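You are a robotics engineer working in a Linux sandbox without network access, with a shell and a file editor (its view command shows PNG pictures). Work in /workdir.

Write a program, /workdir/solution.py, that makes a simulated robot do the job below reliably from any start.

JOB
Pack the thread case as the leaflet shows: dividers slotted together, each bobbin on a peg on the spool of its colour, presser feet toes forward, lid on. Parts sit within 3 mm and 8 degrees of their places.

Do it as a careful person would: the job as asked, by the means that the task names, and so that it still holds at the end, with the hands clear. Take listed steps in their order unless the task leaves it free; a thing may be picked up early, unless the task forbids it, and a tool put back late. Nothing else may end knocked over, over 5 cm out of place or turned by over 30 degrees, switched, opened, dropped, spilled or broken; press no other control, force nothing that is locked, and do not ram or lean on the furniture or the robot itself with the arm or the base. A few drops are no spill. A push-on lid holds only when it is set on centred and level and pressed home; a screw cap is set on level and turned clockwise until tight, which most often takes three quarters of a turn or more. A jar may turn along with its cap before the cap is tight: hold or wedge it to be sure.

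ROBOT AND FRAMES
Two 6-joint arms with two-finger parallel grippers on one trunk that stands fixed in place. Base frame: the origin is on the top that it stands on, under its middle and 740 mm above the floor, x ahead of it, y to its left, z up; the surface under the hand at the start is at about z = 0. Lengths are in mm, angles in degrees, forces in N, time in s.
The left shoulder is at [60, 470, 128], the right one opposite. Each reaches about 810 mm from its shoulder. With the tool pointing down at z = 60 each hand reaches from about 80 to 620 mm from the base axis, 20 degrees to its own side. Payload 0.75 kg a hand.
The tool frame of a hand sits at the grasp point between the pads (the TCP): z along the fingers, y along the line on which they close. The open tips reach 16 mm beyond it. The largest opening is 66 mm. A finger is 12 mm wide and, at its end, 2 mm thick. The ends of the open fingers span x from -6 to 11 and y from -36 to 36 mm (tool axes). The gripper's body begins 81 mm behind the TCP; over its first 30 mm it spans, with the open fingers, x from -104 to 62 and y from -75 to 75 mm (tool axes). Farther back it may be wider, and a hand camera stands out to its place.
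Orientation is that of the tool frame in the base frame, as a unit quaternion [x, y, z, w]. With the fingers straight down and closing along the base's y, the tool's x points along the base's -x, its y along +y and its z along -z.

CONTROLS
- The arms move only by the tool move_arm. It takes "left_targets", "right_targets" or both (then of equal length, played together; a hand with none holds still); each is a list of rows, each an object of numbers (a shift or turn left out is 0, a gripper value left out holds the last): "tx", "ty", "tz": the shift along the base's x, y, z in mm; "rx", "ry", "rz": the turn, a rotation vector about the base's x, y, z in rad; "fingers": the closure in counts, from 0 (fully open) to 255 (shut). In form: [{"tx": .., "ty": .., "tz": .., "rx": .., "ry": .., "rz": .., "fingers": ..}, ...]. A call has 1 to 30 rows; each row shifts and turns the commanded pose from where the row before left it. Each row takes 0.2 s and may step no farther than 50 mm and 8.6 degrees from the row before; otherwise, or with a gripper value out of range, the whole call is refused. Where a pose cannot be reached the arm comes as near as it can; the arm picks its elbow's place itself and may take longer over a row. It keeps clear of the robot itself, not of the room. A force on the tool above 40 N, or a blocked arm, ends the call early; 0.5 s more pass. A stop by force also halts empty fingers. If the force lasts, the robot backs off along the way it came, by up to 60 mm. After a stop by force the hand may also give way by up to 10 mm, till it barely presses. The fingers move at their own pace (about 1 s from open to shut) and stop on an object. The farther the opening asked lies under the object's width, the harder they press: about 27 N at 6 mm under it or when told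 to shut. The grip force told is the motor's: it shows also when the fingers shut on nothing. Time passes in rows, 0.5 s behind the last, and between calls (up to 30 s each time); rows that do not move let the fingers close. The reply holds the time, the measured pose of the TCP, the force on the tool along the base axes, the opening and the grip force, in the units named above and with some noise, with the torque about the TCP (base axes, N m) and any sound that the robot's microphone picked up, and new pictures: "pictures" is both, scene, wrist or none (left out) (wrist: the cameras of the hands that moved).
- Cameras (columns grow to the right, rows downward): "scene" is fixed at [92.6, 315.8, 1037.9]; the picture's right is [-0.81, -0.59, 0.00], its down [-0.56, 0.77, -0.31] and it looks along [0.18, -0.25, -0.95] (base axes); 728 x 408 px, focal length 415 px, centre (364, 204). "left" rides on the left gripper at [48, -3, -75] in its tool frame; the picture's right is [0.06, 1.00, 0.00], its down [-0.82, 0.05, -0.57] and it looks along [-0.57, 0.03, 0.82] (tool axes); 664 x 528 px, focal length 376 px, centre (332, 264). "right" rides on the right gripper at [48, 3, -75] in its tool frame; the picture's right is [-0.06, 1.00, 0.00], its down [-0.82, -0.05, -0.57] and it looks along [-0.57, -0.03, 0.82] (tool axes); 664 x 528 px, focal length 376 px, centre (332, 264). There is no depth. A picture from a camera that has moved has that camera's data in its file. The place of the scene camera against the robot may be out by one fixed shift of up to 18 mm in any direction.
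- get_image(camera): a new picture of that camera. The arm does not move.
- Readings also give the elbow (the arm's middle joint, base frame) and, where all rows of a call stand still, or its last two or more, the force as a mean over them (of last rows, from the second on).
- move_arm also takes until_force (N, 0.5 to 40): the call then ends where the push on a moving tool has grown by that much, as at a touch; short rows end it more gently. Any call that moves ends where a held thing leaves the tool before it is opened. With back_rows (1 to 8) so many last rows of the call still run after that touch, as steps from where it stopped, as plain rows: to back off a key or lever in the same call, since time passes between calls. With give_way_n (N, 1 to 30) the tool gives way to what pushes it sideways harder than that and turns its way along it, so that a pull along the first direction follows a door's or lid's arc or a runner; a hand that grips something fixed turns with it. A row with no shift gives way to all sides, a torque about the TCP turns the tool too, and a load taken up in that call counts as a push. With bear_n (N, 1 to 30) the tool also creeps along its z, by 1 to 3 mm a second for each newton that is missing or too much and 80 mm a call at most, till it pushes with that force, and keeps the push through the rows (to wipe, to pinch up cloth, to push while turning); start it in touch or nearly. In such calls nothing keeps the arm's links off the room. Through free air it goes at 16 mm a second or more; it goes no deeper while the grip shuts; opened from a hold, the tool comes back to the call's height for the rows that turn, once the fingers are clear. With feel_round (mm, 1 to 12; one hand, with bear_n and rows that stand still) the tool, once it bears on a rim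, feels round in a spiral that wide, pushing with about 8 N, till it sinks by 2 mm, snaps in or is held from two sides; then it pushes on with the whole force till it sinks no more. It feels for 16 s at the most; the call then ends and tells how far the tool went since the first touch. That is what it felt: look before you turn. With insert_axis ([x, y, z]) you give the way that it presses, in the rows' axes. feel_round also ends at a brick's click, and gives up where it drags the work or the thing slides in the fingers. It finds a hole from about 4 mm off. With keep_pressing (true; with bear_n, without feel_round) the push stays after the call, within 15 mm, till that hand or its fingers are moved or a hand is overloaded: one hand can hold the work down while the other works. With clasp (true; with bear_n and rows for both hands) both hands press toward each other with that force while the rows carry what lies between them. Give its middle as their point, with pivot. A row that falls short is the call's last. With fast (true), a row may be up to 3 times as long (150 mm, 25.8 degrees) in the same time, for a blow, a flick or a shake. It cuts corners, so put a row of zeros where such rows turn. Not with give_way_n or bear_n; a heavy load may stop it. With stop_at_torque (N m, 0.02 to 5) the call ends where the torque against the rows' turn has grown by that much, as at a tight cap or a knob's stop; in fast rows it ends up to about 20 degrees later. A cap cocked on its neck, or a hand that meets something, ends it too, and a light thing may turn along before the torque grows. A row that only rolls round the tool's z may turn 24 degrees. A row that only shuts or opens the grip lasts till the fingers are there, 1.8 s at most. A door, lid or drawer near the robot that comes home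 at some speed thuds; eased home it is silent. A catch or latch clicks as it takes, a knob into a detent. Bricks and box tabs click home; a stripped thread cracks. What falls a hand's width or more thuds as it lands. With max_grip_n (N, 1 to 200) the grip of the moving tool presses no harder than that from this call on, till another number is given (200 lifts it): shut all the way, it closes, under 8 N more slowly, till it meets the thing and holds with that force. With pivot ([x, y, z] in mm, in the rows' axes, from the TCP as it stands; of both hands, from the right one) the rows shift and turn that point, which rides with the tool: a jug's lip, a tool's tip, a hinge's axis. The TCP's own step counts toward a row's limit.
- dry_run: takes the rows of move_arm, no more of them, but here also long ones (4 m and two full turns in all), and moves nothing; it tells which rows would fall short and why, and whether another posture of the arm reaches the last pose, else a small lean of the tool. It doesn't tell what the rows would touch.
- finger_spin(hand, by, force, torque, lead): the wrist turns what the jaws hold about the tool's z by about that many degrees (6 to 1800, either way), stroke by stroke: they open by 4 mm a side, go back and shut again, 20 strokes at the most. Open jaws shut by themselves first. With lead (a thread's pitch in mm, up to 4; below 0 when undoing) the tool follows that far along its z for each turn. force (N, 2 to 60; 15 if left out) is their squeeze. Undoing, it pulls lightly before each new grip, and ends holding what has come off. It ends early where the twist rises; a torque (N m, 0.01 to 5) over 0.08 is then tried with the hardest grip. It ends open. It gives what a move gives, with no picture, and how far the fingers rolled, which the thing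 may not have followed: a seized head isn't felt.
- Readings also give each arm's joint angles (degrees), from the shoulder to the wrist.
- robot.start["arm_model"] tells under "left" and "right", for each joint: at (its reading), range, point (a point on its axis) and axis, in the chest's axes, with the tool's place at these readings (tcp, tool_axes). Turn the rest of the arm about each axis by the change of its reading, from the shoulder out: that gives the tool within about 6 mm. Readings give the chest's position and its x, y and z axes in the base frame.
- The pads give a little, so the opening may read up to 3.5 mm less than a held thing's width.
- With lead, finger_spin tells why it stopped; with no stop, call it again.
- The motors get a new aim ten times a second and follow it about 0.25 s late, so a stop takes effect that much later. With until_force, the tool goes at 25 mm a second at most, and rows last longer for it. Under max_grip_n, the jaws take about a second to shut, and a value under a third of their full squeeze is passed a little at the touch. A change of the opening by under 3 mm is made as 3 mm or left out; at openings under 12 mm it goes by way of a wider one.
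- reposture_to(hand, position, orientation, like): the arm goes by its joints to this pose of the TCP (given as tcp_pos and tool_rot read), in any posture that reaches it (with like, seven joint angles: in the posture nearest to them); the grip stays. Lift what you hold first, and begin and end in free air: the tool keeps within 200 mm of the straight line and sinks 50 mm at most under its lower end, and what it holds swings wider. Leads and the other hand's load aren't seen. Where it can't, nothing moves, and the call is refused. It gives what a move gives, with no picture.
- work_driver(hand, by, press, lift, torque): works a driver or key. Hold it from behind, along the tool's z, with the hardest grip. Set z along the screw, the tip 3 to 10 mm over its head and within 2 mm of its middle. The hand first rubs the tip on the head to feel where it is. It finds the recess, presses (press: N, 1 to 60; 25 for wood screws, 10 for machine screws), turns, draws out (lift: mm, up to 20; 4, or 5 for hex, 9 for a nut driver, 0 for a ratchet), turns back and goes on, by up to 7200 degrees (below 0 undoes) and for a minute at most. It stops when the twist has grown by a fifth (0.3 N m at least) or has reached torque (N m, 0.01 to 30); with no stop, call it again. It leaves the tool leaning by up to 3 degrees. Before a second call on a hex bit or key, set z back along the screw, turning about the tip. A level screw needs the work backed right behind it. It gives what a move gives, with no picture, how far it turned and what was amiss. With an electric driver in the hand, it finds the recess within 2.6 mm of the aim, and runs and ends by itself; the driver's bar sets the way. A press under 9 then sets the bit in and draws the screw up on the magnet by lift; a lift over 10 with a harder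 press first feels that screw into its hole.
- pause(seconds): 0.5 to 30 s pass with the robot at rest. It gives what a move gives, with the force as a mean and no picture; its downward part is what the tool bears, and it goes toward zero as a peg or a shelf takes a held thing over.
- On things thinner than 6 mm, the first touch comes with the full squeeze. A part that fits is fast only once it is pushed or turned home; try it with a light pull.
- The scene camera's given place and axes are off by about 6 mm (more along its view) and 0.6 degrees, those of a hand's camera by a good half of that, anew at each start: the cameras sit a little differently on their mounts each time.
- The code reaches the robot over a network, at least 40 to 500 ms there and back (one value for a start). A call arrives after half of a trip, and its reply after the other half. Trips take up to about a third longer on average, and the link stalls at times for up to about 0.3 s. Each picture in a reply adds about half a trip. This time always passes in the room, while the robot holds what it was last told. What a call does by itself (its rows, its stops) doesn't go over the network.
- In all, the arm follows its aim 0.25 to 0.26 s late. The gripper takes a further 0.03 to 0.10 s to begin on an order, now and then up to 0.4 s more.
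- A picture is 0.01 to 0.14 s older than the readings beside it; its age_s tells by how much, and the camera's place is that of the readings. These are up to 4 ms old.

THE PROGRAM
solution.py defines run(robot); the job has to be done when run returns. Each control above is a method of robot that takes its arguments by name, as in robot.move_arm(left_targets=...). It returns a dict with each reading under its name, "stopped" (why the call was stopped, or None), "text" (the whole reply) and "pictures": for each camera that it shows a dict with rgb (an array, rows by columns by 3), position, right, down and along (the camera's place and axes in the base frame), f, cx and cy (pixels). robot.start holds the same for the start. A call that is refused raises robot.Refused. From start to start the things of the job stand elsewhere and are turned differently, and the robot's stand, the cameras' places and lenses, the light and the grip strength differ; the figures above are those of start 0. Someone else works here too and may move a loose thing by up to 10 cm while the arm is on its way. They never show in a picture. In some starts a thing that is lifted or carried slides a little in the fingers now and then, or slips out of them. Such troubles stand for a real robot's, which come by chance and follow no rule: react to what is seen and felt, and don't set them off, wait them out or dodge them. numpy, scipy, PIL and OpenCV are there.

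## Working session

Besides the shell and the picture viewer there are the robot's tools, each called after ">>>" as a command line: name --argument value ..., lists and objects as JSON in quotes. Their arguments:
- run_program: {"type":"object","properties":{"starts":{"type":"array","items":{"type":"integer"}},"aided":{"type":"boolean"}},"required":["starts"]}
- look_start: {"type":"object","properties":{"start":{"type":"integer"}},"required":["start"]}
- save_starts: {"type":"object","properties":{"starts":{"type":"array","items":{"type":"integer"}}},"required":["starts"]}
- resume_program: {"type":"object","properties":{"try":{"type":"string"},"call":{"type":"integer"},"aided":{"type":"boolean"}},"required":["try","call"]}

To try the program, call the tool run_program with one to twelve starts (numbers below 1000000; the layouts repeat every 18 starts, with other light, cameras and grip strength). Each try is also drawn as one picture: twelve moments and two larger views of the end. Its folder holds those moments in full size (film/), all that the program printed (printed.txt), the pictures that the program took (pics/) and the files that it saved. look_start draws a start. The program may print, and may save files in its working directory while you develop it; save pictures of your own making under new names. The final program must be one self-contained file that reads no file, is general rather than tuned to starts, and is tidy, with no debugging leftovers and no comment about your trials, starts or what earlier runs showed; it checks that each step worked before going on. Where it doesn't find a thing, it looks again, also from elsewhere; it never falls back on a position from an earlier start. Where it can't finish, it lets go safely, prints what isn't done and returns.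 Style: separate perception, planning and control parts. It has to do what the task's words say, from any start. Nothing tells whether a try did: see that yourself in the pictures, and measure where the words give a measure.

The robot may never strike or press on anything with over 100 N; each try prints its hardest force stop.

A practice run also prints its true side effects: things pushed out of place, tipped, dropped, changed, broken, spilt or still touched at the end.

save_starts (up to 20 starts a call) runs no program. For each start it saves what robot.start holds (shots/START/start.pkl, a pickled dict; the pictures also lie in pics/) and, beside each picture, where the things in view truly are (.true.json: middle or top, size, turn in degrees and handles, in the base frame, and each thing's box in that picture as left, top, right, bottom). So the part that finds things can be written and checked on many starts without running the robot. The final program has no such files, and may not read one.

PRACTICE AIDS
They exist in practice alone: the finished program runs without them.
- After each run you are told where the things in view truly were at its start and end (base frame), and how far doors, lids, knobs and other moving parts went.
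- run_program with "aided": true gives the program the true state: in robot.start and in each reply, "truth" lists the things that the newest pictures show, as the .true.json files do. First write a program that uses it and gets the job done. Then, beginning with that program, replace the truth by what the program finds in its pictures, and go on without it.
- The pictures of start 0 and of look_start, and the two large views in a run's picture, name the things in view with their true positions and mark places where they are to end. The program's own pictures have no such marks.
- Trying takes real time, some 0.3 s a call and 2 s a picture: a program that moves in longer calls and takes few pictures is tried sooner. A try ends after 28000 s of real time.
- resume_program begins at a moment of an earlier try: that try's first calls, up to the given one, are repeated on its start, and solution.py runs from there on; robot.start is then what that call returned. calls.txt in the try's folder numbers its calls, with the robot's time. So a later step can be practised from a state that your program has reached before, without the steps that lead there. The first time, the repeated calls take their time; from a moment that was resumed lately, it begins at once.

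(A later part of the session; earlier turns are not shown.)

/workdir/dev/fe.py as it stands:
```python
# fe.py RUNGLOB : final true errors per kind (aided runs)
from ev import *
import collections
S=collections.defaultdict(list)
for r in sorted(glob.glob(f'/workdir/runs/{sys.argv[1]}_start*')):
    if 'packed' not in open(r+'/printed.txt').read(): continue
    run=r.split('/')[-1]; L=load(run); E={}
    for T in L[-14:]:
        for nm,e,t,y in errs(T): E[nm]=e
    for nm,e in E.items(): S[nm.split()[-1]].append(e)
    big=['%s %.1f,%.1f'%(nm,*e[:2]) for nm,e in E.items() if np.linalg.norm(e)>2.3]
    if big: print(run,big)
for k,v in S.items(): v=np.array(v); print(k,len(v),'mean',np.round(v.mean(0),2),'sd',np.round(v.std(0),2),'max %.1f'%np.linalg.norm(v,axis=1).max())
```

>>> run_program --starts '[5037,216,217,218,219,220,221,222,223,224,226,228]' --aided true

```text
start 5037: the program ran to its end; ended at 1302 s after 549 calls; force stops 0; side effects: none; picture: runs/040_start5037/film.png
truly, at the start (base frame, mm): thread case middle [348.0, -50.0, 15.0], turned -90.0 degrees; long divider middle [493.0, 253.0, 22.0], turned -87.0 degrees; short divider middle [413.0, 249.0, 22.0], turned -87.0 degrees; short divider middle [453.0, 251.0, 22.0], turned -87.0 degrees; red spool middle [144.0, -32.0, 29.0], turned 54.0 degrees; bobbin peg middle [366.0, -230.0, 19.0], turned -52.0 degrees; red bobbin middle [160.0, 144.0, 30.0], turned -99.0 degrees; teal spool middle [335.0, 192.0, 29.0], turned -118.0 degrees; bobbin peg middle [422.0, 125.0, 19.0], turned -132.0 degrees; teal bobbin middle [178.0, 258.0, 30.0], turned -99.0 degrees; purple spool middle [319.0, 295.0, 29.0], turned 55.0 degrees; bobbin peg middle [492.0, -184.0, 19.0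], turned 74.0 degrees; purple bobbin middle [169.0, 201.0, 30.0], turned -99.0 degrees; foot block middle [269.0, -389.0, 19.0], turned 137.0 degrees; gold presser foot middle [310.0, -269.0, 19.0], turned 110.0 degrees; white presser foot middle [354.0, -184.0, 19.0], turned -105.0 degrees
truly, at the end (base frame, mm): thread case middle [351.0, -50.0, 15.0], turned -91.0 degrees; long divider middle [352.0, -50.0, 18.0], turned 89.0 degrees; short divider middle [351.0, -84.0, 18.0], turned 179.0 degrees; short divider middle [352.0, -16.0, 18.0], turned -1.0 degrees; red spool middle [383.0, 16.0, 35.0], turned 24.0 degrees; red bobbin middle [383.0, 16.0, 79.0], turned -152.0 degrees; teal spool middle [382.0, -52.0, 35.0], turned -104.0 degrees; teal bobbin middle [382.0, -52.0, 79.0], turned -135.0 degrees; purple spool middle [382.0, -119.0, 35.0], turned 83.0 degrees; purple bobbin middle [381.0, -118.0, 79.0], turned -136.0 degrees; foot block middle [322.0, -49.0, 25.0], turned 89.0 degrees; gold presser foot middle [322.0, -29.0, 53.0], turned -91.0 degrees; white presser foot middle [323.0, -48.0, 53.0], turned -91.0 degrees; black presser foot middle [322.0, -67.0, 53.0], turned -91.0 degrees; oil bottle middle [320.0, 17.0, 45.0], turned -109.0 degrees; pin tin middle [318.0, -116.0, 29.0], turned -16.0 degrees
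41 the long divider does not go home
112 the short divider does not go home
253 the peg does not go home
449 the right arm stopped: stopped in row 6 (right hand): the held thing left the tool; the commanded pose is now 
457 no way to take the black foot to its place
499 the black foot does not go home
549 The thread case is packed.

start 216: the program ran to its end; ended at 1247 s after 545 calls; force stops 0; side effects: none; picture: runs/040_start216/film.png
truly, at the start (base frame, mm): thread case middle [347.0, 40.0, 15.0], turned -92.0 degrees; long divider middle [446.0, 374.0, 22.0], turned -88.0 degrees; short divider middle [366.0, 372.0, 22.0], turned -88.0 degrees; short divider middle [406.0, 373.0, 22.0], turned -88.0 degrees; red spool middle [432.0, 192.0, 29.0], turned 88.0 degrees; bobbin peg middle [243.0, 43.0, 19.0], turned -1.0 degrees; red bobbin middle [299.0, 281.0, 30.0], turned -78.0 degrees; teal spool middle [328.0, 201.0, 29.0], turned -170.0 degrees; bobbin peg middle [313.0, -210.0, 19.0], turned 67.0 degrees; teal bobbin middle [275.0, 395.0, 30.0], turned -78.0 degrees; purple spool middle [117.0, 176.0, 29.0], turned -143.0 degrees; bobbin peg middle [241.0, 211.0, 19.0], turned -79.0 degrees; purple bobbin middle [287.0, 338.0, 30.0], turned -78.0 degrees; foot block middle [298.0, -285.0, 19.0], turned -78.0 degrees; gold presser foot middle [455.0, -80.0, 19.0], turned 175.0 degrees; white presser foot middle [181.0, -178.0, 19.0], turned 65.0 degrees
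truly, at the end (base frame, mm): thread case middle [347.0, 40.0, 15.0], turned -92.0 degrees; long divider middle [348.0, 41.0, 18.0], turned -92.0 degrees; short divider middle [347.0, 6.0, 18.0], turned -2.0 degrees; short divider middle [349.0, 75.0, 18.0], turned 178.0 degrees; red spool middle [382.0, 106.0, 35.0], turned 70.0 degrees; red bobbin middle [382.0, 105.0, 79.0], turned -92.0 degrees; teal spool middle [378.0, 40.0, 35.0], turned -98.0 degrees; teal bobbin middle [379.0, 39.0, 79.0], turned -17.0 degrees; purple spool middle [377.0, -29.0, 35.0], turned -11.0 degrees; purple bobbin middle [377.0, -28.0, 79.0], turned -34.0 degrees; foot block middle [319.0, 43.0, 25.0], turned -92.0 degrees; gold presser foot middle [320.0, 62.0, 53.0], turned -93.0 degrees; white presser foot middle [319.0, 43.0, 53.0], turned -92.0 degrees; black presser foot middle [319.0, 23.0, 53.0], turned -92.0 degrees; oil bottle middle [319.0, 109.0, 45.0], turned 128.0 degrees; pin tin middle [315.0, -26.0, 29.0], turned 15.0 degrees
72 the case is not where it was
98 the short divider does not go home
156 the left arm stopped: stopped in row 5 (left hand): the held thing left the tool; the commanded pose is now th
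333 the purple bobbin does not go home
448 the right arm stopped: stopped in row 5 (right hand): the held thing left the tool; the commanded pose is now 
545 The thread case is packed.

start 217: the program ran to its end; ended at 1224 s after 592 calls; force stops 0; side effects: none; picture: runs/040_start217/film.png
truly, at the start (base frame, mm): thread case middle [210.0, -29.0, 15.0], turned 2.0 degrees; long divider middle [518.0, 230.0, 22.0], turned -90.0 degrees; short divider middle [438.0, 230.0, 22.0], turned -90.0 degrees; short divider middle [478.0, 230.0, 22.0], turned -90.0 degrees; red spool middle [432.0, 358.0, 29.0], turned -46.0 degrees; bobbin peg middle [380.0, 136.0, 19.0], turned -13.0 degrees; red bobbin middle [150.0, 103.0, 30.0], turned -100.0 degrees; teal spool middle [419.0, 57.0, 29.0], turned 124.0 degrees; bobbin peg middle [275.0, -253.0, 19.0], turned 5.0 degrees; teal bobbin middle [170.0, 218.0, 30.0], turned -100.0 degrees; purple spool middle [325.0, 194.0, 29.0], turned 161.0 degrees; bobbin peg middle [498.0, 102.0, 19.0], turned -11.0 degrees; purple bobbin middle [160.0, 160.0, 30.0], turned -100.0 degrees; foot block middle [341.0, -227.0, 19.0], turned 176.0 degrees; gold presser foot middle [199.0, -253.0, 19.0], turned 107.0 degrees; white presser foot middle [299.0, -351.0, 19.0], turned 162.0 degrees
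truly, at the end (base frame, mm): thread case middle [209.0, -28.0, 15.0], turned 2.0 degrees; long divider middle [209.0, -28.0, 18.0], turned -178.0 degrees; short divider middle [244.0, -27.0, 18.0], turned -88.0 degrees; short divider middle [175.0, -29.0, 18.0], turned 92.0 degrees; red spool middle [141.0, 0.0, 35.0], turned -103.0 degrees; red bobbin middle [141.0, 0.0, 79.0], turned -103.0 degrees; teal spool middle [208.0, 4.0, 35.0], turned 96.0 degrees; teal bobbin middle [208.0, 4.0, 79.0], turned -148.0 degrees; purple spool middle [276.0, 6.0, 35.0], turned 148.0 degrees; purple bobbin middle [276.0, 6.0, 79.0], turned -88.0 degrees; foot block middle [210.0, -56.0, 25.0], turned 3.0 degrees; gold presser foot middle [191.0, -58.0, 53.0], turned 2.0 degrees; white presser foot middle [210.0, -56.0, 53.0], turned 3.0 degrees; black presser foot middle [229.0, -56.0, 53.0], turned 3.0 degrees; oil bottle middle [144.0, -63.0, 45.0], turned 47.0 degrees; pin tin middle [278.0, -56.0, 29.0], turned -25.0 degrees
84 the short divider does not go home
239 the peg does not go home
242 the case is not where it was
262 the left arm stopped: stopped in row 3 (left hand): the held thing left the tool; the commanded pose is now th
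532 the foot block is not where it was
592 The thread case is packed.

start 218: the program ran to its end; ended at 1204 s after 533 calls; force stops 0; side effects: none; picture: runs/040_start218/film.png
truly, at the start (base frame, mm): thread case middle [290.0, -8.0, 15.0], turned -93.0 degrees; long divider middle [423.0, 295.0, 22.0], turned -105.0 degrees; short divider middle [346.0, 316.0, 22.0], turned -105.0 degrees; short divider middle [384.0, 306.0, 22.0], turned -105.0 degrees; red spool middle [359.0, 161.0, 29.0], turned -87.0 degrees; bobbin peg middle [434.0, -113.0, 19.0], turned -127.0 degrees; red bobbin middle [267.0, 207.0, 30.0], turned -84.0 degrees; teal spool middle [220.0, 409.0, 29.0], turned -134.0 degrees; bobbin peg middle [404.0, -26.0, 19.0], turned 154.0 degrees; teal bobbin middle [254.0, 322.0, 30.0], turned -84.0 degrees; purple spool middle [170.0, 101.0, 29.0], turned 105.0 degrees; bobbin peg middle [282.0, 143.0, 19.0], turned -136.0 degrees; purple bobbin middle [261.0, 264.0, 30.0], turned -84.0 degrees; foot block middle [260.0, -347.0, 19.0], turned 163.0 degrees; gold presser foot middle [141.0, -230.0, 19.0], turned 15.0 degrees; white presser foot middle [349.0, -407.0, 19.0], turned 180.0 degrees
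truly, at the end (base frame, mm): thread case middle [293.0, -11.0, 15.0], turned -94.0 degrees; long divider middle [293.0, -12.0, 18.0], turned -94.0 degrees; short divider middle [291.0, -46.0, 18.0], turned -4.0 degrees; short divider middle [295.0, 23.0, 18.0], turned 176.0 degrees; red spool middle [329.0, 54.0, 35.0], turned -90.0 degrees; red bobbin middle [328.0, 54.0, 79.0], turned -93.0 degrees; teal spool middle [324.0, -14.0, 35.0], turned -77.0 degrees; teal bobbin middle [324.0, -14.0, 79.0], turned -65.0 degrees; purple spool middle [320.0, -81.0, 35.0], turned -153.0 degrees; purple bobbin middle [320.0, -81.0, 79.0], turned -40.0 degrees; foot block middle [264.0, -10.0, 25.0], turned -93.0 degrees; gold presser foot middle [265.0, 8.0, 53.0], turned -93.0 degrees; white presser foot middle [265.0, -9.0, 53.0], turned -93.0 degrees; black presser foot middle [263.0, -28.0, 53.0], turned -93.0 degrees; oil bottle middle [265.0, 57.0, 45.0], turned 84.0 degrees; pin tin middle [258.0, -75.0, 29.0], turned -72.0 degrees
188 the case is not where it was
219 the peg does not go home
326 the purple spool is not where it was
397 the pin tin is not where it was
533 The thread case is packed.

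start 219: the program ran to its end; ended at 1401 s after 598 calls; force stops 0; side effects: none; picture: runs/040_start219/film.png
truly, at the start (base frame, mm): thread case middle [376.0, 26.0, 15.0], turned 89.0 degrees; long divider middle [518.0, 330.0, 22.0], turned -90.0 degrees; short divider middle [438.0, 330.0, 22.0], turned -90.0 degrees; short divider middle [478.0, 330.0, 22.0], turned -90.0 degrees; red spool middle [470.0, 450.0, 29.0], turned 65.0 degrees; bobbin peg middle [255.0, 165.0, 19.0], turned -120.0 degrees; red bobbin middle [174.0, 191.0, 30.0], turned -65.0 degrees; teal spool middle [329.0, 271.0, 29.0], turned -123.0 degrees; bobbin peg middle [496.0, 61.0, 29.0], turned -94.0 degrees; teal bobbin middle [125.0, 296.0, 30.0], turned -65.0 degrees; purple spool middle [369.0, 424.0, 29.0], turned 79.0 degrees; bobbin peg middle [506.0, 187.0, 19.0], turned -152.0 degrees; purple bobbin middle [149.0, 243.0, 30.0], turned -65.0 degrees; foot block middle [44.0, -164.0, 19.0], turned -165.0 degrees; gold presser foot middle [253.0, -111.0, 19.0], turned 173.0 degrees; white presser foot middle [260.0, 63.0, 19.0], turned 148.0 degrees
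truly, at the end (base frame, mm): thread case middle [378.0, 23.0, 15.0], turned 89.0 degrees; long divider middle [377.0, 23.0, 18.0], turned -91.0 degrees; short divider middle [378.0, 57.0, 18.0], turned -1.0 degrees; short divider middle [377.0, -10.0, 18.0], turned 179.0 degrees; red spool middle [345.0, -44.0, 35.0], turned 123.0 degrees; red bobbin middle [346.0, -43.0, 79.0], turned 131.0 degrees; teal spool middle [347.0, 24.0, 35.0], turned -124.0 degrees; teal bobbin middle [347.0, 24.0, 79.0], turned 15.0 degrees; purple spool middle [349.0, 91.0, 35.0], turned 33.0 degrees; purple bobbin middle [348.0, 91.0, 79.0], turned -46.0 degrees; foot block middle [406.0, 23.0, 25.0], turned -91.0 degrees; oil bottle middle [407.0, -44.0, 45.0], turned -133.0 degrees; pin tin middle [410.0, 89.0, 29.0], turned -16.0 degrees; case lid middle [378.0, 24.0, 72.0], turned -91.0 degrees; cone holder middle [363.0, -520.0, 23.0], turned -90.0 degrees; stand mast middle [244.0, -715.0, 25.0], turned -90.0 degrees
50 the case is not where it was
297 the peg does not go home
332 the red bobbin cannot be set down as it is held
598 The thread case is packed.

start 220: the program ran to its end; ended at 957 s after 470 calls; force stops 0; side effects: none; picture: runs/040_start220/film.png
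truly, at the start (base frame, mm): thread case middle [240.0, -12.0, 15.0], turned -8.0 degrees; long divider middle [446.0, 199.0, 22.0], turned -97.0 degrees; short divider middle [366.0, 209.0, 22.0], turned -97.0 degrees; short divider middle [406.0, 204.0, 22.0], turned -97.0 degrees; bobbin peg middle [344.0, -202.0, 19.0], turned -120.0 degrees; red bobbin middle [257.0, 161.0, 30.0], turned -101.0 degrees; teal spool middle [347.0, -141.0, 29.0], turned 11.0 degrees; bobbin peg middle [401.0, -4.0, 19.0], turned 40.0 degrees; teal bobbin middle [279.0, 274.0, 30.0], turned -101.0 degrees; purple spool middle [184.0, 164.0, 29.0], turned -175.0 degrees; bobbin peg middle [168.0, -144.0, 19.0], turned -151.0 degrees; purple bobbin middle [268.0, 218.0, 30.0], turned -101.0 degrees; foot block middle [257.0, -287.0, 19.0], turned -76.0 degrees; gold presser foot middle [393.0, -85.0, 19.0], turned -126.0 degrees; white presser foot middle [83.0, -169.0, 19.0], turned -147.0 degrees; black presser foot middle [262.0, -169.0, 19.0], turned -172.0 degrees
truly, at the end (base frame, mm): thread case middle [241.0, -14.0, 15.0], turned -9.0 degrees; long divider middle [241.0, -14.0, 18.0], turned 171.0 degrees; short divider middle [207.0, -9.0, 18.0], turned -99.0 degrees; short divider middle [275.0, -19.0, 18.0], turned -99.0 degrees; red spool middle [179.0, 27.0, 35.0], turned 82.0 degrees; red bobbin middle [180.0, 27.0, 79.0], turned -114.0 degrees; teal spool middle [246.0, 17.0, 35.0], turned 24.0 degrees; teal bobbin middle [246.0, 17.0, 79.0], turned -128.0 degrees; purple spool middle [312.0, 8.0, 35.0], turned -173.0 degrees; purple bobbin middle [312.0, 7.0, 79.0], turned -114.0 degrees; foot block middle [237.0, -43.0, 25.0], turned -8.0 degrees; gold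 presser foot middle [218.0, -40.0, 53.0], turned -9.0 degrees; oil bottle middle [170.0, -36.0, 45.0], turned 56.0 degrees; pin tin middle [301.0, -56.0, 29.0], turned -141.0 degrees; case lid middle [240.0, -14.0, 72.0], turned 171.0 degrees; cone dish middle [270.0, -535.0, 9.0], turned -90.0 degrees
52 the case is not where it was
128 the right arm stopped: stopped in row 5 (right hand): the held thing left the tool; the commanded pose is now 
378 the gold foot does not go home
427 the black foot does not go home
470 The thread case is packed.

start 221: the program ran to its end; ended at 1705 s after 718 calls; force stops 0; side effects: none; picture: runs/040_start221/film.png
truly, at the start (base frame, mm): thread case middle [343.0, 54.0, 15.0], turned 89.0 degrees; long divider middle [447.0, 426.0, 22.0], turned -78.0 degrees; short divider middle [368.0, 409.0, 22.0], turned -78.0 degrees; short divider middle [407.0, 418.0, 22.0], turned -78.0 degrees; red spool middle [138.0, 174.0, 29.0], turned -67.0 degrees; bobbin peg middle [447.0, 130.0, 10.0], turned 50.0 degrees; red bobbin middle [268.0, 308.0, 30.0], turned -95.0 degrees; teal spool middle [360.0, 218.0, 29.0], turned -105.0 degrees; bobbin peg middle [239.0, 50.0, 19.0], turned -71.0 degrees; teal bobbin middle [279.0, 424.0, 30.0], turned -95.0 degrees; purple spool middle [458.0, 234.0, 29.0], turned -20.0 degrees; bobbin peg middle [450.0, -31.0, 19.0], turned -10.0 degrees; purple bobbin middle [273.0, 366.0, 30.0], turned -95.0 degrees; foot block middle [100.0, -187.0, 19.0], turned -144.0 degrees; gold presser foot middle [256.0, -168.0, 19.0], turned -179.0 degrees; white presser foot middle [199.0, -185.0, 19.0], turned 94.0 degrees
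truly, at the end (base frame, mm): thread case middle [344.0, 55.0, 15.0], turned 87.0 degrees; long divider middle [344.0, 55.0, 18.0], turned -93.0 degrees; short divider middle [346.0, 88.0, 18.0], turned 178.0 degrees; short divider middle [342.0, 21.0, 18.0], turned -2.0 degrees; red spool middle [310.0, -11.0, 35.0], turned -9.0 degrees; red bobbin middle [310.0, -11.0, 79.0], turned -64.0 degrees; teal spool middle [314.0, 56.0, 35.0], turned -122.0 degrees; teal bobbin middle [313.0, 56.0, 79.0], turned -137.0 degrees; purple spool middle [316.0, 123.0, 35.0], turned -68.0 degrees; purple bobbin middle [316.0, 124.0, 79.0], turned -123.0 degrees; foot block middle [372.0, 53.0, 25.0], turned 87.0 degrees; oil bottle middle [371.0, -14.0, 45.0], turned 46.0 degrees; pin tin middle [378.0, 120.0, 29.0], turned -63.0 degrees; case lid middle [344.0, 55.0, 72.0], turned -93.0 degrees; stand mast middle [244.0, -664.0, 25.0], turned -90.0 degrees; parts board middle [244.0, -660.0, 9.0], turned -90.0 degrees
52 the case is not where it was
123 the short divider does not go home
332 the peg does not go home
480 the left arm stopped: stopped in row 7 (left hand): the held thing left the tool; the commanded pose is now th
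490 the foot block is not where it was
565 the gold foot cannot be set down as it is held
718 The thread case is packed.

start 222: the program ran to its end; ended at 1235 s after 574 calls; force stops 0; side effects: none; picture: runs/040_start222/film.png
truly, at the start (base frame, mm): thread case middle [330.0, -3.0, 15.0], turned -89.0 degrees; long divider middle [484.0, 234.0, 22.0], turned -103.0 degrees; short divider middle [406.0, 252.0, 22.0], turned -103.0 degrees; short divider middle [445.0, 243.0, 22.0], turned -103.0 degrees; red spool middle [634.0, 256.0, 29.0], turned -45.0 degrees; bobbin peg middle [521.0, 99.0, 19.0], turned -124.0 degrees; red bobbin middle [276.0, 195.0, 30.0], turned -78.0 degrees; teal spool middle [45.0, 197.0, 29.0], turned -89.0 degrees; bobbin peg middle [181.0, 38.0, 19.0], turned -58.0 degrees; teal bobbin middle [252.0, 309.0, 30.0], turned -78.0 degrees; purple spool middle [103.0, 26.0, 29.0], turned 146.0 degrees; bobbin peg middle [318.0, -280.0, 19.0], turned 117.0 degrees; purple bobbin middle [264.0, 252.0, 30.0], turned -78.0 degrees; foot block middle [389.0, -236.0, 19.0], turned -90.0 degrees; gold presser foot middle [213.0, -111.0, 19.0], turned 114.0 degrees; white presser foot middle [147.0, -48.0, 19.0], turned -62.0 degrees
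truly, at the end (base frame, mm): thread case middle [330.0, -6.0, 15.0], turned -90.0 degrees; long divider middle [331.0, -6.0, 18.0], turned -90.0 degrees; short divider middle [330.0, 28.0, 18.0], turned -180.0 degrees; short divider middle [331.0, -40.0, 18.0], turned 0.0 degrees; red spool middle [360.0, 62.0, 35.0], turned -76.0 degrees; red bobbin middle [360.0, 63.0, 79.0], turned -54.0 degrees; teal spool middle [361.0, -6.0, 35.0], turned 32.0 degrees; teal bobbin middle [362.0, -7.0, 79.0], turned -15.0 degrees; purple spool middle [362.0, -73.0, 35.0], turned 71.0 degrees; purple bobbin middle [362.0, -74.0, 79.0], turned 31.0 degrees; foot block middle [303.0, -6.0, 25.0], turned -90.0 degrees; gold presser foot middle [303.0, 13.0, 53.0], turned -90.0 degrees; white presser foot middle [302.0, -7.0, 53.0], turned -90.0 degrees; black presser foot middle [303.0, -24.0, 53.0], turned -90.0 degrees; oil bottle middle [299.0, 60.0, 45.0], turned -1.0 degrees; pin tin middle [300.0, -72.0, 29.0], turned -152.0 degrees
30 the case is not where it was
355 the purple bobbin does not go home
528 the lid does not sit in the fingers as it should
574 The thread case is packed.

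start 223: the program ran to its end; ended at 1108 s after 482 calls; force stops 0; side effects: none; picture: runs/040_start223/film.png
truly, at the start (base frame, mm): thread case middle [302.0, 35.0, 15.0], turned 180.0 degrees; long divider middle [471.0, 375.0, 22.0], turned -94.0 degrees; short divider middle [391.0, 380.0, 22.0], turned -94.0 degrees; short divider middle [431.0, 378.0, 22.0], turned -94.0 degrees; red spool middle [395.0, 253.0, 29.0], turned -85.0 degrees; bobbin peg middle [489.0, -106.0, 19.0], turned 76.0 degrees; red bobbin middle [303.0, 264.0, 30.0], turned -68.0 degrees; teal spool middle [297.0, 180.0, 29.0], turned 42.0 degrees; bobbin peg middle [633.0, 311.0, 19.0], turned -44.0 degrees; teal bobbin middle [260.0, 372.0, 30.0], turned -68.0 degrees; purple spool middle [275.0, 499.0, 29.0], turned -106.0 degrees; bobbin peg middle [420.0, 150.0, 19.0], turned 4.0 degrees; purple bobbin middle [282.0, 318.0, 30.0], turned -68.0 degrees; foot block middle [329.0, -103.0, 19.0], turned 174.0 degrees; gold presser foot middle [414.0, -116.0, 19.0], turned 1.0 degrees; white presser foot middle [203.0, -180.0, 19.0], turned -172.0 degrees
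truly, at the end (base frame, mm): thread case middle [300.0, 35.0, 15.0], turned 180.0 degrees; long divider middle [300.0, 35.0, 18.0], turned 180.0 degrees; short divider middle [334.0, 34.0, 18.0], turned -90.0 degrees; short divider middle [266.0, 35.0, 18.0], turned 90.0 degrees; red spool middle [367.0, 3.0, 35.0], turned -42.0 degrees; red bobbin middle [367.0, 2.0, 79.0], turned 14.0 degrees; teal spool middle [300.0, 4.0, 35.0], turned 26.0 degrees; teal bobbin middle [300.0, 4.0, 79.0], turned -105.0 degrees; purple spool middle [232.0, 4.0, 35.0], turned 163.0 degrees; purple bobbin middle [232.0, 3.0, 79.0], turned -105.0 degrees; foot block middle [299.0, 63.0, 25.0], turned 179.0 degrees; gold presser foot middle [190.0, 160.0, 19.0], turned -30.0 degrees; white presser foot middle [203.0, -180.0, 19.0], turned -172.0 degrees; black presser foot middle [221.0, -281.0, 19.0], turned 18.0 degrees; oil bottle middle [366.0, 66.0, 45.0], turned 20.0 degrees; pin tin middle [234.0, 67.0, 29.0], turned -145.0 degrees
225 the peg does not go home
228 the case is not where it was
404 the gold foot cannot be set down as it is held
419 the right arm stopped: stopped in row 5 (right hand): the held thing left the tool; the commanded pose is now 
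436 no clear way for the right hand
473 the gold foot could not be put in its place
482 Not in place: gold foot, white foot, black foot, lid

start 224: the program ran to its end; ended at 1507 s after 611 calls; force stops 0; side effects: none; picture: runs/040_start224/film.png
truly, at the start (base frame, mm): thread case middle [293.0, -7.0, 15.0], turned -93.0 degrees; long divider middle [463.0, 302.0, 22.0], turned -99.0 degrees; short divider middle [384.0, 314.0, 22.0], turned -99.0 degrees; short divider middle [423.0, 308.0, 22.0], turned -99.0 degrees; red spool middle [402.0, 166.0, 29.0], turned 99.0 degrees; bobbin peg middle [416.0, 73.0, 29.0], turned -85.0 degrees; red bobbin middle [230.0, 203.0, 30.0], turned -108.0 degrees; teal spool middle [150.0, -72.0, 29.0], turned -88.0 degrees; bobbin peg middle [398.0, -100.0, 19.0], turned 28.0 degrees; teal bobbin middle [266.0, 313.0, 30.0], turned -108.0 degrees; purple spool middle [271.0, 390.0, 29.0], turned 109.0 degrees; bobbin peg middle [132.0, 5.0, 19.0], turned -84.0 degrees; purple bobbin middle [248.0, 258.0, 30.0], turned -108.0 degrees; foot block middle [58.0, -313.0, 19.0], turned -101.0 degrees; gold presser foot middle [239.0, -172.0, 19.0], turned 122.0 degrees; white presser foot middle [207.0, -246.0, 19.0], turned -164.0 degrees
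truly, at the end (base frame, mm): thread case middle [292.0, -6.0, 15.0], turned -94.0 degrees; long divider middle [293.0, -6.0, 18.0], turned -94.0 degrees; short divider middle [290.0, -40.0, 18.0], turned -4.0 degrees; short divider middle [295.0, 27.0, 18.0], turned -4.0 degrees; red spool middle [328.0, 58.0, 35.0], turned 80.0 degrees; red bobbin middle [328.0, 59.0, 79.0], turned -111.0 degrees; teal spool middle [323.0, -8.0, 35.0], turned -124.0 degrees; teal bobbin middle [324.0, -8.0, 79.0], turned -28.0 degrees; purple spool middle [318.0, -75.0, 35.0], turned 132.0 degrees; purple bobbin middle [318.0, -76.0, 79.0], turned -74.0 degrees; foot block middle [265.0, -4.0, 25.0], turned -94.0 degrees; gold presser foot middle [265.0, 15.0, 53.0], turned -94.0 degrees; white presser foot middle [264.0, -3.0, 53.0], turned -94.0 degrees; black presser foot middle [264.0, -22.0, 53.0], turned -94.0 degrees; oil bottle middle [266.0, 62.0, 45.0], turned -24.0 degrees; pin tin middle [257.0, -71.0, 29.0], turned -100.0 degrees
58 the short divider does not go home
77 the case is not where it was
346 the purple bobbin is not where it was
570 the case is not to be found
611 The thread case is packed.

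start 226: the program ran to its end; ended at 1083 s after 460 calls; force stops 0; side effects: none; picture: runs/040_start226/film.png
truly, at the start (base frame, mm): thread case middle [238.0, -37.0, 15.0], turned 62.0 degrees; long divider middle [507.0, 231.0, 22.0], turned -89.0 degrees; short divider middle [427.0, 229.0, 22.0], turned -89.0 degrees; short divider middle [467.0, 230.0, 22.0], turned -89.0 degrees; red spool middle [455.0, 339.0, 29.0], turned -13.0 degrees; bobbin peg middle [693.0, 205.0, 19.0], turned -127.0 degrees; red bobbin middle [260.0, 144.0, 30.0], turned -91.0 degrees; teal spool middle [277.0, 382.0, 29.0], turned 17.0 degrees; bobbin peg middle [454.0, 75.0, 19.0], turned -90.0 degrees; teal bobbin middle [262.0, 260.0, 30.0], turned -91.0 degrees; purple spool middle [164.0, 194.0, 29.0], turned 74.0 degrees; bobbin peg middle [378.0, 205.0, 19.0], turned -4.0 degrees; foot block middle [230.0, -403.0, 19.0], turned -15.0 degrees; gold presser foot middle [559.0, -305.0, 19.0], turned -151.0 degrees; white presser foot middle [341.0, -365.0, 19.0], turned 68.0 degrees; black presser foot middle [311.0, -252.0, 19.0], turned -174.0 degrees
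truly, at the end (base frame, mm): thread case middle [240.0, -38.0, 15.0], turned 61.0 degrees; long divider middle [240.0, -38.0, 18.0], turned -119.0 degrees; short divider middle [224.0, -68.0, 18.0], turned 151.0 degrees; short divider middle [256.0, -8.0, 18.0], turned 151.0 degrees; red spool middle [180.0, -82.0, 35.0], turned 18.0 degrees; red bobbin middle [180.0, -82.0, 79.0], turned -85.0 degrees; teal spool middle [212.0, -22.0, 35.0], turned -89.0 degrees; teal bobbin middle [213.0, -22.0, 79.0], turned -119.0 degrees; purple spool middle [245.0, 35.0, 35.0], turned 76.0 degrees; purple bobbin middle [246.0, 36.0, 79.0], turned -104.0 degrees; foot block middle [265.0, -51.0, 25.0], turned -118.0 degrees; black presser foot middle [274.0, -34.0, 53.0], turned 62.0 degrees; oil bottle middle [235.0, -111.0, 45.0], turned -6.0 degrees; pin tin middle [300.0, 7.0, 29.0], turned 35.0 degrees; case lid middle [240.0, -37.0, 72.0], turned -119.0 degrees; cone dish middle [270.0, -535.0, 9.0], turned -90.0 degrees
88 the short divider does not go home
333 the pin tin cannot be set down as it is held
351 the pin tin is not where it was
361 the case is not where it was
460 The thread case is packed.

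start 228: the program ran to its end; ended at 1448 s after 593 calls; force stops 0; side effects: none; picture: runs/040_start228/film.png
truly, at the start (base frame, mm): thread case middle [357.0, -47.0, 15.0], turned -78.0 degrees; long divider middle [496.0, 272.0, 22.0], turned -102.0 degrees; short divider middle [418.0, 289.0, 22.0], turned -102.0 degrees; short divider middle [457.0, 280.0, 22.0], turned -102.0 degrees; red spool middle [239.0, 248.0, 29.0], turned -14.0 degrees; bobbin peg middle [477.0, -198.0, 19.0], turned -80.0 degrees; red bobbin middle [136.0, 124.0, 30.0], turned -93.0 degrees; teal spool middle [215.0, -68.0, 29.0], turned 21.0 degrees; bobbin peg middle [289.0, 107.0, 19.0], turned -169.0 degrees; teal bobbin middle [142.0, 240.0, 30.0], turned -93.0 degrees; purple spool middle [273.0, 328.0, 29.0], turned 80.0 degrees; purple bobbin middle [139.0, 182.0, 30.0], turned -93.0 degrees; foot block middle [184.0, -351.0, 19.0], turned -11.0 degrees; white presser foot middle [146.0, -28.0, 19.0], turned 5.0 degrees; black presser foot middle [298.0, -213.0, 19.0], turned 37.0 degrees; oil bottle middle [175.0, -185.0, 39.0], turned 19.0 degrees
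truly, at the end (base frame, mm): thread case middle [358.0, -45.0, 15.0], turned -78.0 degrees; long divider middle [358.0, -46.0, 18.0], turned -78.0 degrees; short divider middle [351.0, -12.0, 18.0], turned -168.0 degrees; short divider middle [365.0, -79.0, 18.0], turned -168.0 degrees; red spool middle [376.0, 27.0, 35.0], turned 73.0 degrees; red bobbin middle [376.0, 27.0, 79.0], turned 163.0 degrees; teal spool middle [389.0, -38.0, 35.0], turned 26.0 degrees; teal bobbin middle [389.0, -38.0, 79.0], turned 133.0 degrees; purple spool middle [403.0, -105.0, 35.0], turned 151.0 degrees; purple bobbin middle [403.0, -106.0, 79.0], turned -168.0 degrees; foot block middle [330.0, -51.0, 25.0], turned 102.0 degrees; gold presser foot middle [325.0, -32.0, 53.0], turned -79.0 degrees; white presser foot middle [331.0, -52.0, 53.0], turned -78.0 degrees; black presser foot middle [334.0, -70.0, 53.0], turned -76.0 degrees; oil bottle middle [314.0, 14.0, 45.0], turned 0.0 degrees; pin tin middle [342.0, -117.0, 29.0], turned -18.0 degrees
212 the peg cannot be set down as it is held
218 the left hand did not get where it was sent
242 the case is not where it was
351 the teal bobbin does not go home
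593 The thread case is packed.
```

```bash
cd /workdir/dev; ./lg 040_start223 393 482 "BRING|settle|true-est|opening" | cut -c1-125; python fe.py 040
```

```text
393 m case .29 .47 w4 [.2 -.4 0 0 0 0]
393 m pin tin .69 .36 w39 [-.6 -.8 -.6 -.2 -.2 -.1]
393 put off [-.9 -.7 -.1 .3 0]
394 PICK gold foot right cost 1.1 [412.6 -116.8 1.7] grip [0 5.4 27.0] 90 lean 15 to foot block
396 m gold foot .51 .14 w40 [-.3 -.7 -.3 -.1 .1 -.4]
397 m gold foot .44 .18 w40 [.1 -.3 0 0 0 0]
402 g miss [.5 .5 -2.2] F [.3 .8 -5.9]
402 picked gap 7.3 [0 1.4 2.1 .6 0 0]
403 m gold foot False .57 05 w19 SHIFT .29/154>.57/132 
403 m case .44 .36 w0 [-.9 -1.3 .8 -.1 0 .3]
403 m foot block .46 .63 w30 [.3 -.3 -.6 .2 .1 0]
404 m gold foot .53 .11 w18 SHIFT .34/153>.53/134 [.2 -8.8 7.1 -29.4 .2 1.4]
404 !! the gold foot cannot be set down as it is held
405 FAULT shift case 31 -4 -13 gold foot
405 !! the gold foot cannot be set down as it is held
407 m gold foot .48 .14 w18 [.1 0 .1 0 .1 .2]
408 m gold foot .49 .14 w18 [0 0 .1 0 0 -.1]
410 g miss [-.8 .9 7.3] F [-1.4 -1.6 24.5]
414 m gold foot .33 -.46 w40 SHIFT .22/133>.33/116 [.2 6.4 0 0 0 -2.8]
414 put off [.2 4.6 0 0 -2.7]
414 PICK gold foot right cost .8 [72.1 -174.0 1.5] grip [0 5.4 27.0] 90 lean 15 to foot block
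415 m gold foot .81 .42 w40 SHIFT .18/161>.81/179 [-.1 20.8 .2 -.3 .1 1.1]
416 m gold foot .51 .31 w40 [0 .2 -1.7 .1 -.1 0]
419 STOPPED stopped in row 5 (right hand): the held thing left the tool; the commanded pose is now the measured one
419 !! the right arm stopped: stopped in row 5 (right hand): the held thing left the tool; the commanded pose is now the meas
422 g miss [-1.2 -1.2 -.9] F [-.6 -.5 -5.1]
423 find gold foot 1 1.14 [(1.14, 91, -199, 0)]
424 find gold foot 1 .89 [(.89, 93, -199, 0)]
424 PICK gold foot right cost .8 [92.5 -199.4 1.2] grip [0 5.4 27.0] 90 lean 15 to foot block
425 m gold foot .62 .38 w40 [.2 .1 -.4 -.1 -.1 -.2]
426 m gold foot .53 .32 w40 [-.2 .2 -1.0 0 .1 0]
430 g miss [1.1 .3 -.8] F [-.2 -.2 -6.3]
430 picked gap 7.3 [0 -.7 .1 .2 0 0]
430 FAULT shift case 8 -56 14 gold foot
430 !! the gold foot cannot be set down as it is held
432 g miss [1.7 -1.4 .4] F [-.2 -.3 -5.6]
432 !! the gold foot cannot be set down as it is held
434 g miss [1.4 -2.0 .6] F [.9 .6 -6.0]
435 m gold foot False .57 .11 w17 SHIFT .35/143>.57/146 
436 m gold foot .54 .11 w15 SHIFT .32/149>.54/153 [.8 -10.0 6.2 -29.1 -1.4 3.4]
436 !! no clear way for the right hand
438 g miss [-.5 -1.7 -.3] F [.1 .1 -5.3]
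438 FAULT shift case -1 24 -0 gold foot
438 !! the gold foot cannot be set down as it is held
439 !! the gold foot cannot be set down as it is held
441 m gold foot False .46 .34 w24 SHIFT .52/142>.46/171 
442 m gold foot .49 .35 w24 SHIFT .51/142>.49/171 [0 11.2 0 28.4 .1 -3.1]
443 m gold foot .32 .23 w25 [-.1 -.1 -.3 .4 0 -.2]
444 m gold foot .42 .17 w25 [0 0 -.1 .1 0 -.1]
448 g miss [-.1 .2 4.0] F [-1.6 -5.4 7.3]
452 m gold foot .57 .41 w40 [1.6 -.8 .1 -.1 0 -.5]
452 put off [.2 -.4 0 .1 -.6]
452 PICK gold foot left cost 1.5 [249.6 -109.9 1.4] grip [0 5.4 20.0] 90 lean 23 to foot block
455 m gold foot .79 -.24 w40 [2.7 2.1 .7 .1 -.4 .2]
456 m gold foot .87 06 w40 [1.3 .2 0 0 -.3 .1]
462 g miss [.7 -.2 -3.9] F [-.1 -1.7 -6.7]
462 picked gap 7.3 [0 -.4 2.6 0 0 0]
464 m gold foot .77 .12 w19 [.1 -.2 .1 0 -.1 .3]
464 m case False .22 07 w3 SHIFT .11/184>.22/193 
464 !! the case is not where it was
466 g miss [-.2 -.7 -2.4] F [.7 -.5 -6.1]
467 m case .43 .40 w4 [.5 -.1 -.6 -.4 -.1 -.7]
467 find case 1 .79 [(.79, 301, 35, 0)]
468 m case .43 .58 w6 [-.8 .3 -1.0 -.5 0 1.3]
468 find case 1 .86 [(.86, 299, 35, 0)]
468 FAULT shift case 85 34 2 gold foot
469 m gold foot .76 04 w18 [0 0 -.2 0 0 -.1]
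469 m case False 05 -.49 w2 
469 !! the case is not where it was
471 g miss [-1.1 3.0 -.9] F [1.0 -1.0 -5.5]
472 m case .30 .38 w2 [2.0 -.5 .8 .7 -.3 -.4]
472 find case 1 .62 [(.62, 302, 34, 0)]
473 m case .43 .58 w6 [.1 -.5 -1.1 -.5 0 -.2]
473 find case 1 .87 [(.87, 299, 35, 0)]
473 !! the gold foot could not be put in its place
474 m gold foot .73 .15 w19 [0 0 0 -.1 -.2 0]
475 m gold foot .75 .15 w18 [0 0 0 0 .1 0]
477 g miss [.3 -1.0 3.5] F [.2 -3.6 10.6]
481 m gold foot .82 -.13 w40 [-.5 .7 0 -.2 0 -.3]
481 put off [.5 -.4 0 .1 -.3]
482 !! Not in place: gold foot, white foot, black foot, lid
482 !! pics 178 cpu 197 real 1414 MB 238
divider 22 mean [0.05 0.39 0.  ] sd [0.66 0.48 0.  ] max 1.7
spool 33 mean [0.09 0.37 0.  ] sd [0.68 0.74 0.  ] max 1.9
peg 11 mean [0.12 0.34 0.  ] sd [0.52 0.84 0.  ] max 1.7
bobbin 33 mean [0.3  0.36 0.  ] sd [0.74 0.65 0.  ] max 2.2
block 11 mean [-0.02  0.29  0.  ] sd [0.79 0.7  0.  ] max 2.1
foot 32 mean [-0.31  0.24  0.  ] sd [0.95 0.71 0.  ] max 2.2
bottle 11 mean [ 0.43 -0.36  0.  ] sd [0.63 0.97 0.  ] max 2.0
tin 11 mean [-0.11  0.32  0.5 ] sd [0.76 0.68 0.  ] max 1.7
```

```bash
cd /workdir/dev; cat show.py | head -30; python show.py 040_start223 1 403:gold 404:gold 407:gold 442:gold; cat ev.py | head -30
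```

```text
# show.py RUN scale n[:name] ...  : pictures of those calls with the fitted edges (name: zoom on that thing)
from replay import *
os.system("rm -f /workdir/v/a.png"); run=sys.argv[1]; k=float(sys.argv[2]); p=Player(run); O=[]; f=open(f'/workdir/runs/{run}/ovl.pkl','rb'); ims=[]
try:
    while 1: O.append(pickle.load(f))
except EOFError: pass
for a in sys.argv[3:]:
    n,_,name=a.partition(':'); n=int(n); d=p.get(n); im=(255*(pic(d)['rgb']/255.)**.75).astype(np.uint8); mine=[o for o in O if o[0]==n]
    box=np.array([0,0,im.shape[1],im.shape[0]],float); kk=k
    if name:
        h=[o[3] for o in mine if name in o[1]][0]; c=(h.min(0)+h.max(0))/2; r=np.ptp(h,axis=0).max()*.9; box=np.r_[c-r*1.26,c+r*1.26]; box[1],box[3]=c[1]-r,c[1]+r; kk=k*528/(2*r)
    im=cv2.warpAffine(im,np.array([[kk,0,-box[0]*kk],[0,kk,-box[1]*kk]],float),(int((box[2]-box[0])*kk),int((box[3]-box[1])*kk)),flags=cv2.INTER_CUBIC if kk>1 else cv2.INTER_LINEAR)
    for i,o in enumerate(mine):
        for q in (o[2]-box[:2])*kk: cv2.circle(im,(int(q[0]*16),int(q[1]*16)),8,[(0,255,255),(255,255,0),(255,0,255),(0,255,0)][i%4],-1,cv2.LINE_AA,4)
    ims.append(im if 'scene' in d['pictures'] else np.ascontiguousarray(im[::-1,::-1]))
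montage(ims,min(len(ims),max(1,int(2000/(664*k)))),'/workdir/v/a.png',sys.argv[3:])
# ev.py RUN [n ...] : true errors in the case frame (aided runs) at call n (default: last)
import pickle,glob,sys,numpy as np
def load(run):
    L=[]
    for name in sorted(glob.glob(f'/workdir/runs/{run}/rec*.pkl')):
        f=open(name,'rb')
        try:
            while 1: L.append(pickle.load(f)[2].get('truth') or [])
        except EOFError: pass
    return L
G={'long divider':[(0,0,18)],'short divider':[(-33.5,0,18),(33.5,0,18)],'foot block':[(0,-28.5,25)],'oil bottle':[(-67,-31,45)],'pin tin':[(67,-31,28.5)],
 'bobbin peg':[(x,31,67) for x in (-67,0,67)]}
for c,x in zip(('red','teal','purple'),(-67,0,67)): G[c+' spool']=[(x,31,35)]; G[c+' bobbin']=[(x,31,79)]
for c,x in zip(('gold','white','black'),(-19,0,19)): G[c+' presser foot']=[(x,-28.5,53)]
def errs(T):
    c=[t for t in T if t['name']=='thread case']
    if not c: return []
    c=c[0]; a=np.radians(c['yaw']); R=np.array([[np.cos(a),np.sin(a),0],[-np.sin(a),np.cos(a),0],[0,0,1]]); out=[]
    for t in T:
        if t['name'] in G:
            p=R@(np.array(t['centre'])-(*c['centre'][:2],0)); e=min((p-g for g in G[t['name']]),key=np.linalg.norm)
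            out.append((t['name'],e,t.get('tilt',0),(t.get('yaw',0)-c['yaw'])%360))
    return out
if __name__=='__main__':
    L=load(sys.argv[1])
    for n in sys.argv[2:] or [max(i for i,t in enumerate(L) if len(t)>10)]:
        print(n,'; '.join('%s %.1f %.1f %.0f%s%s'%(nm.replace(' presser foot','F').replace('divider','D').replace(' spool','S').replace(' bobbin','B'),*e,' t%d'%t if t else '',' y%d'%y if 'foot' in nm else '') for nm,e,t,y in errs(L[int(n)]) if np.linalg.norm(e)<30).replace('-0.','-.').replace(' 0.',' .'))
```

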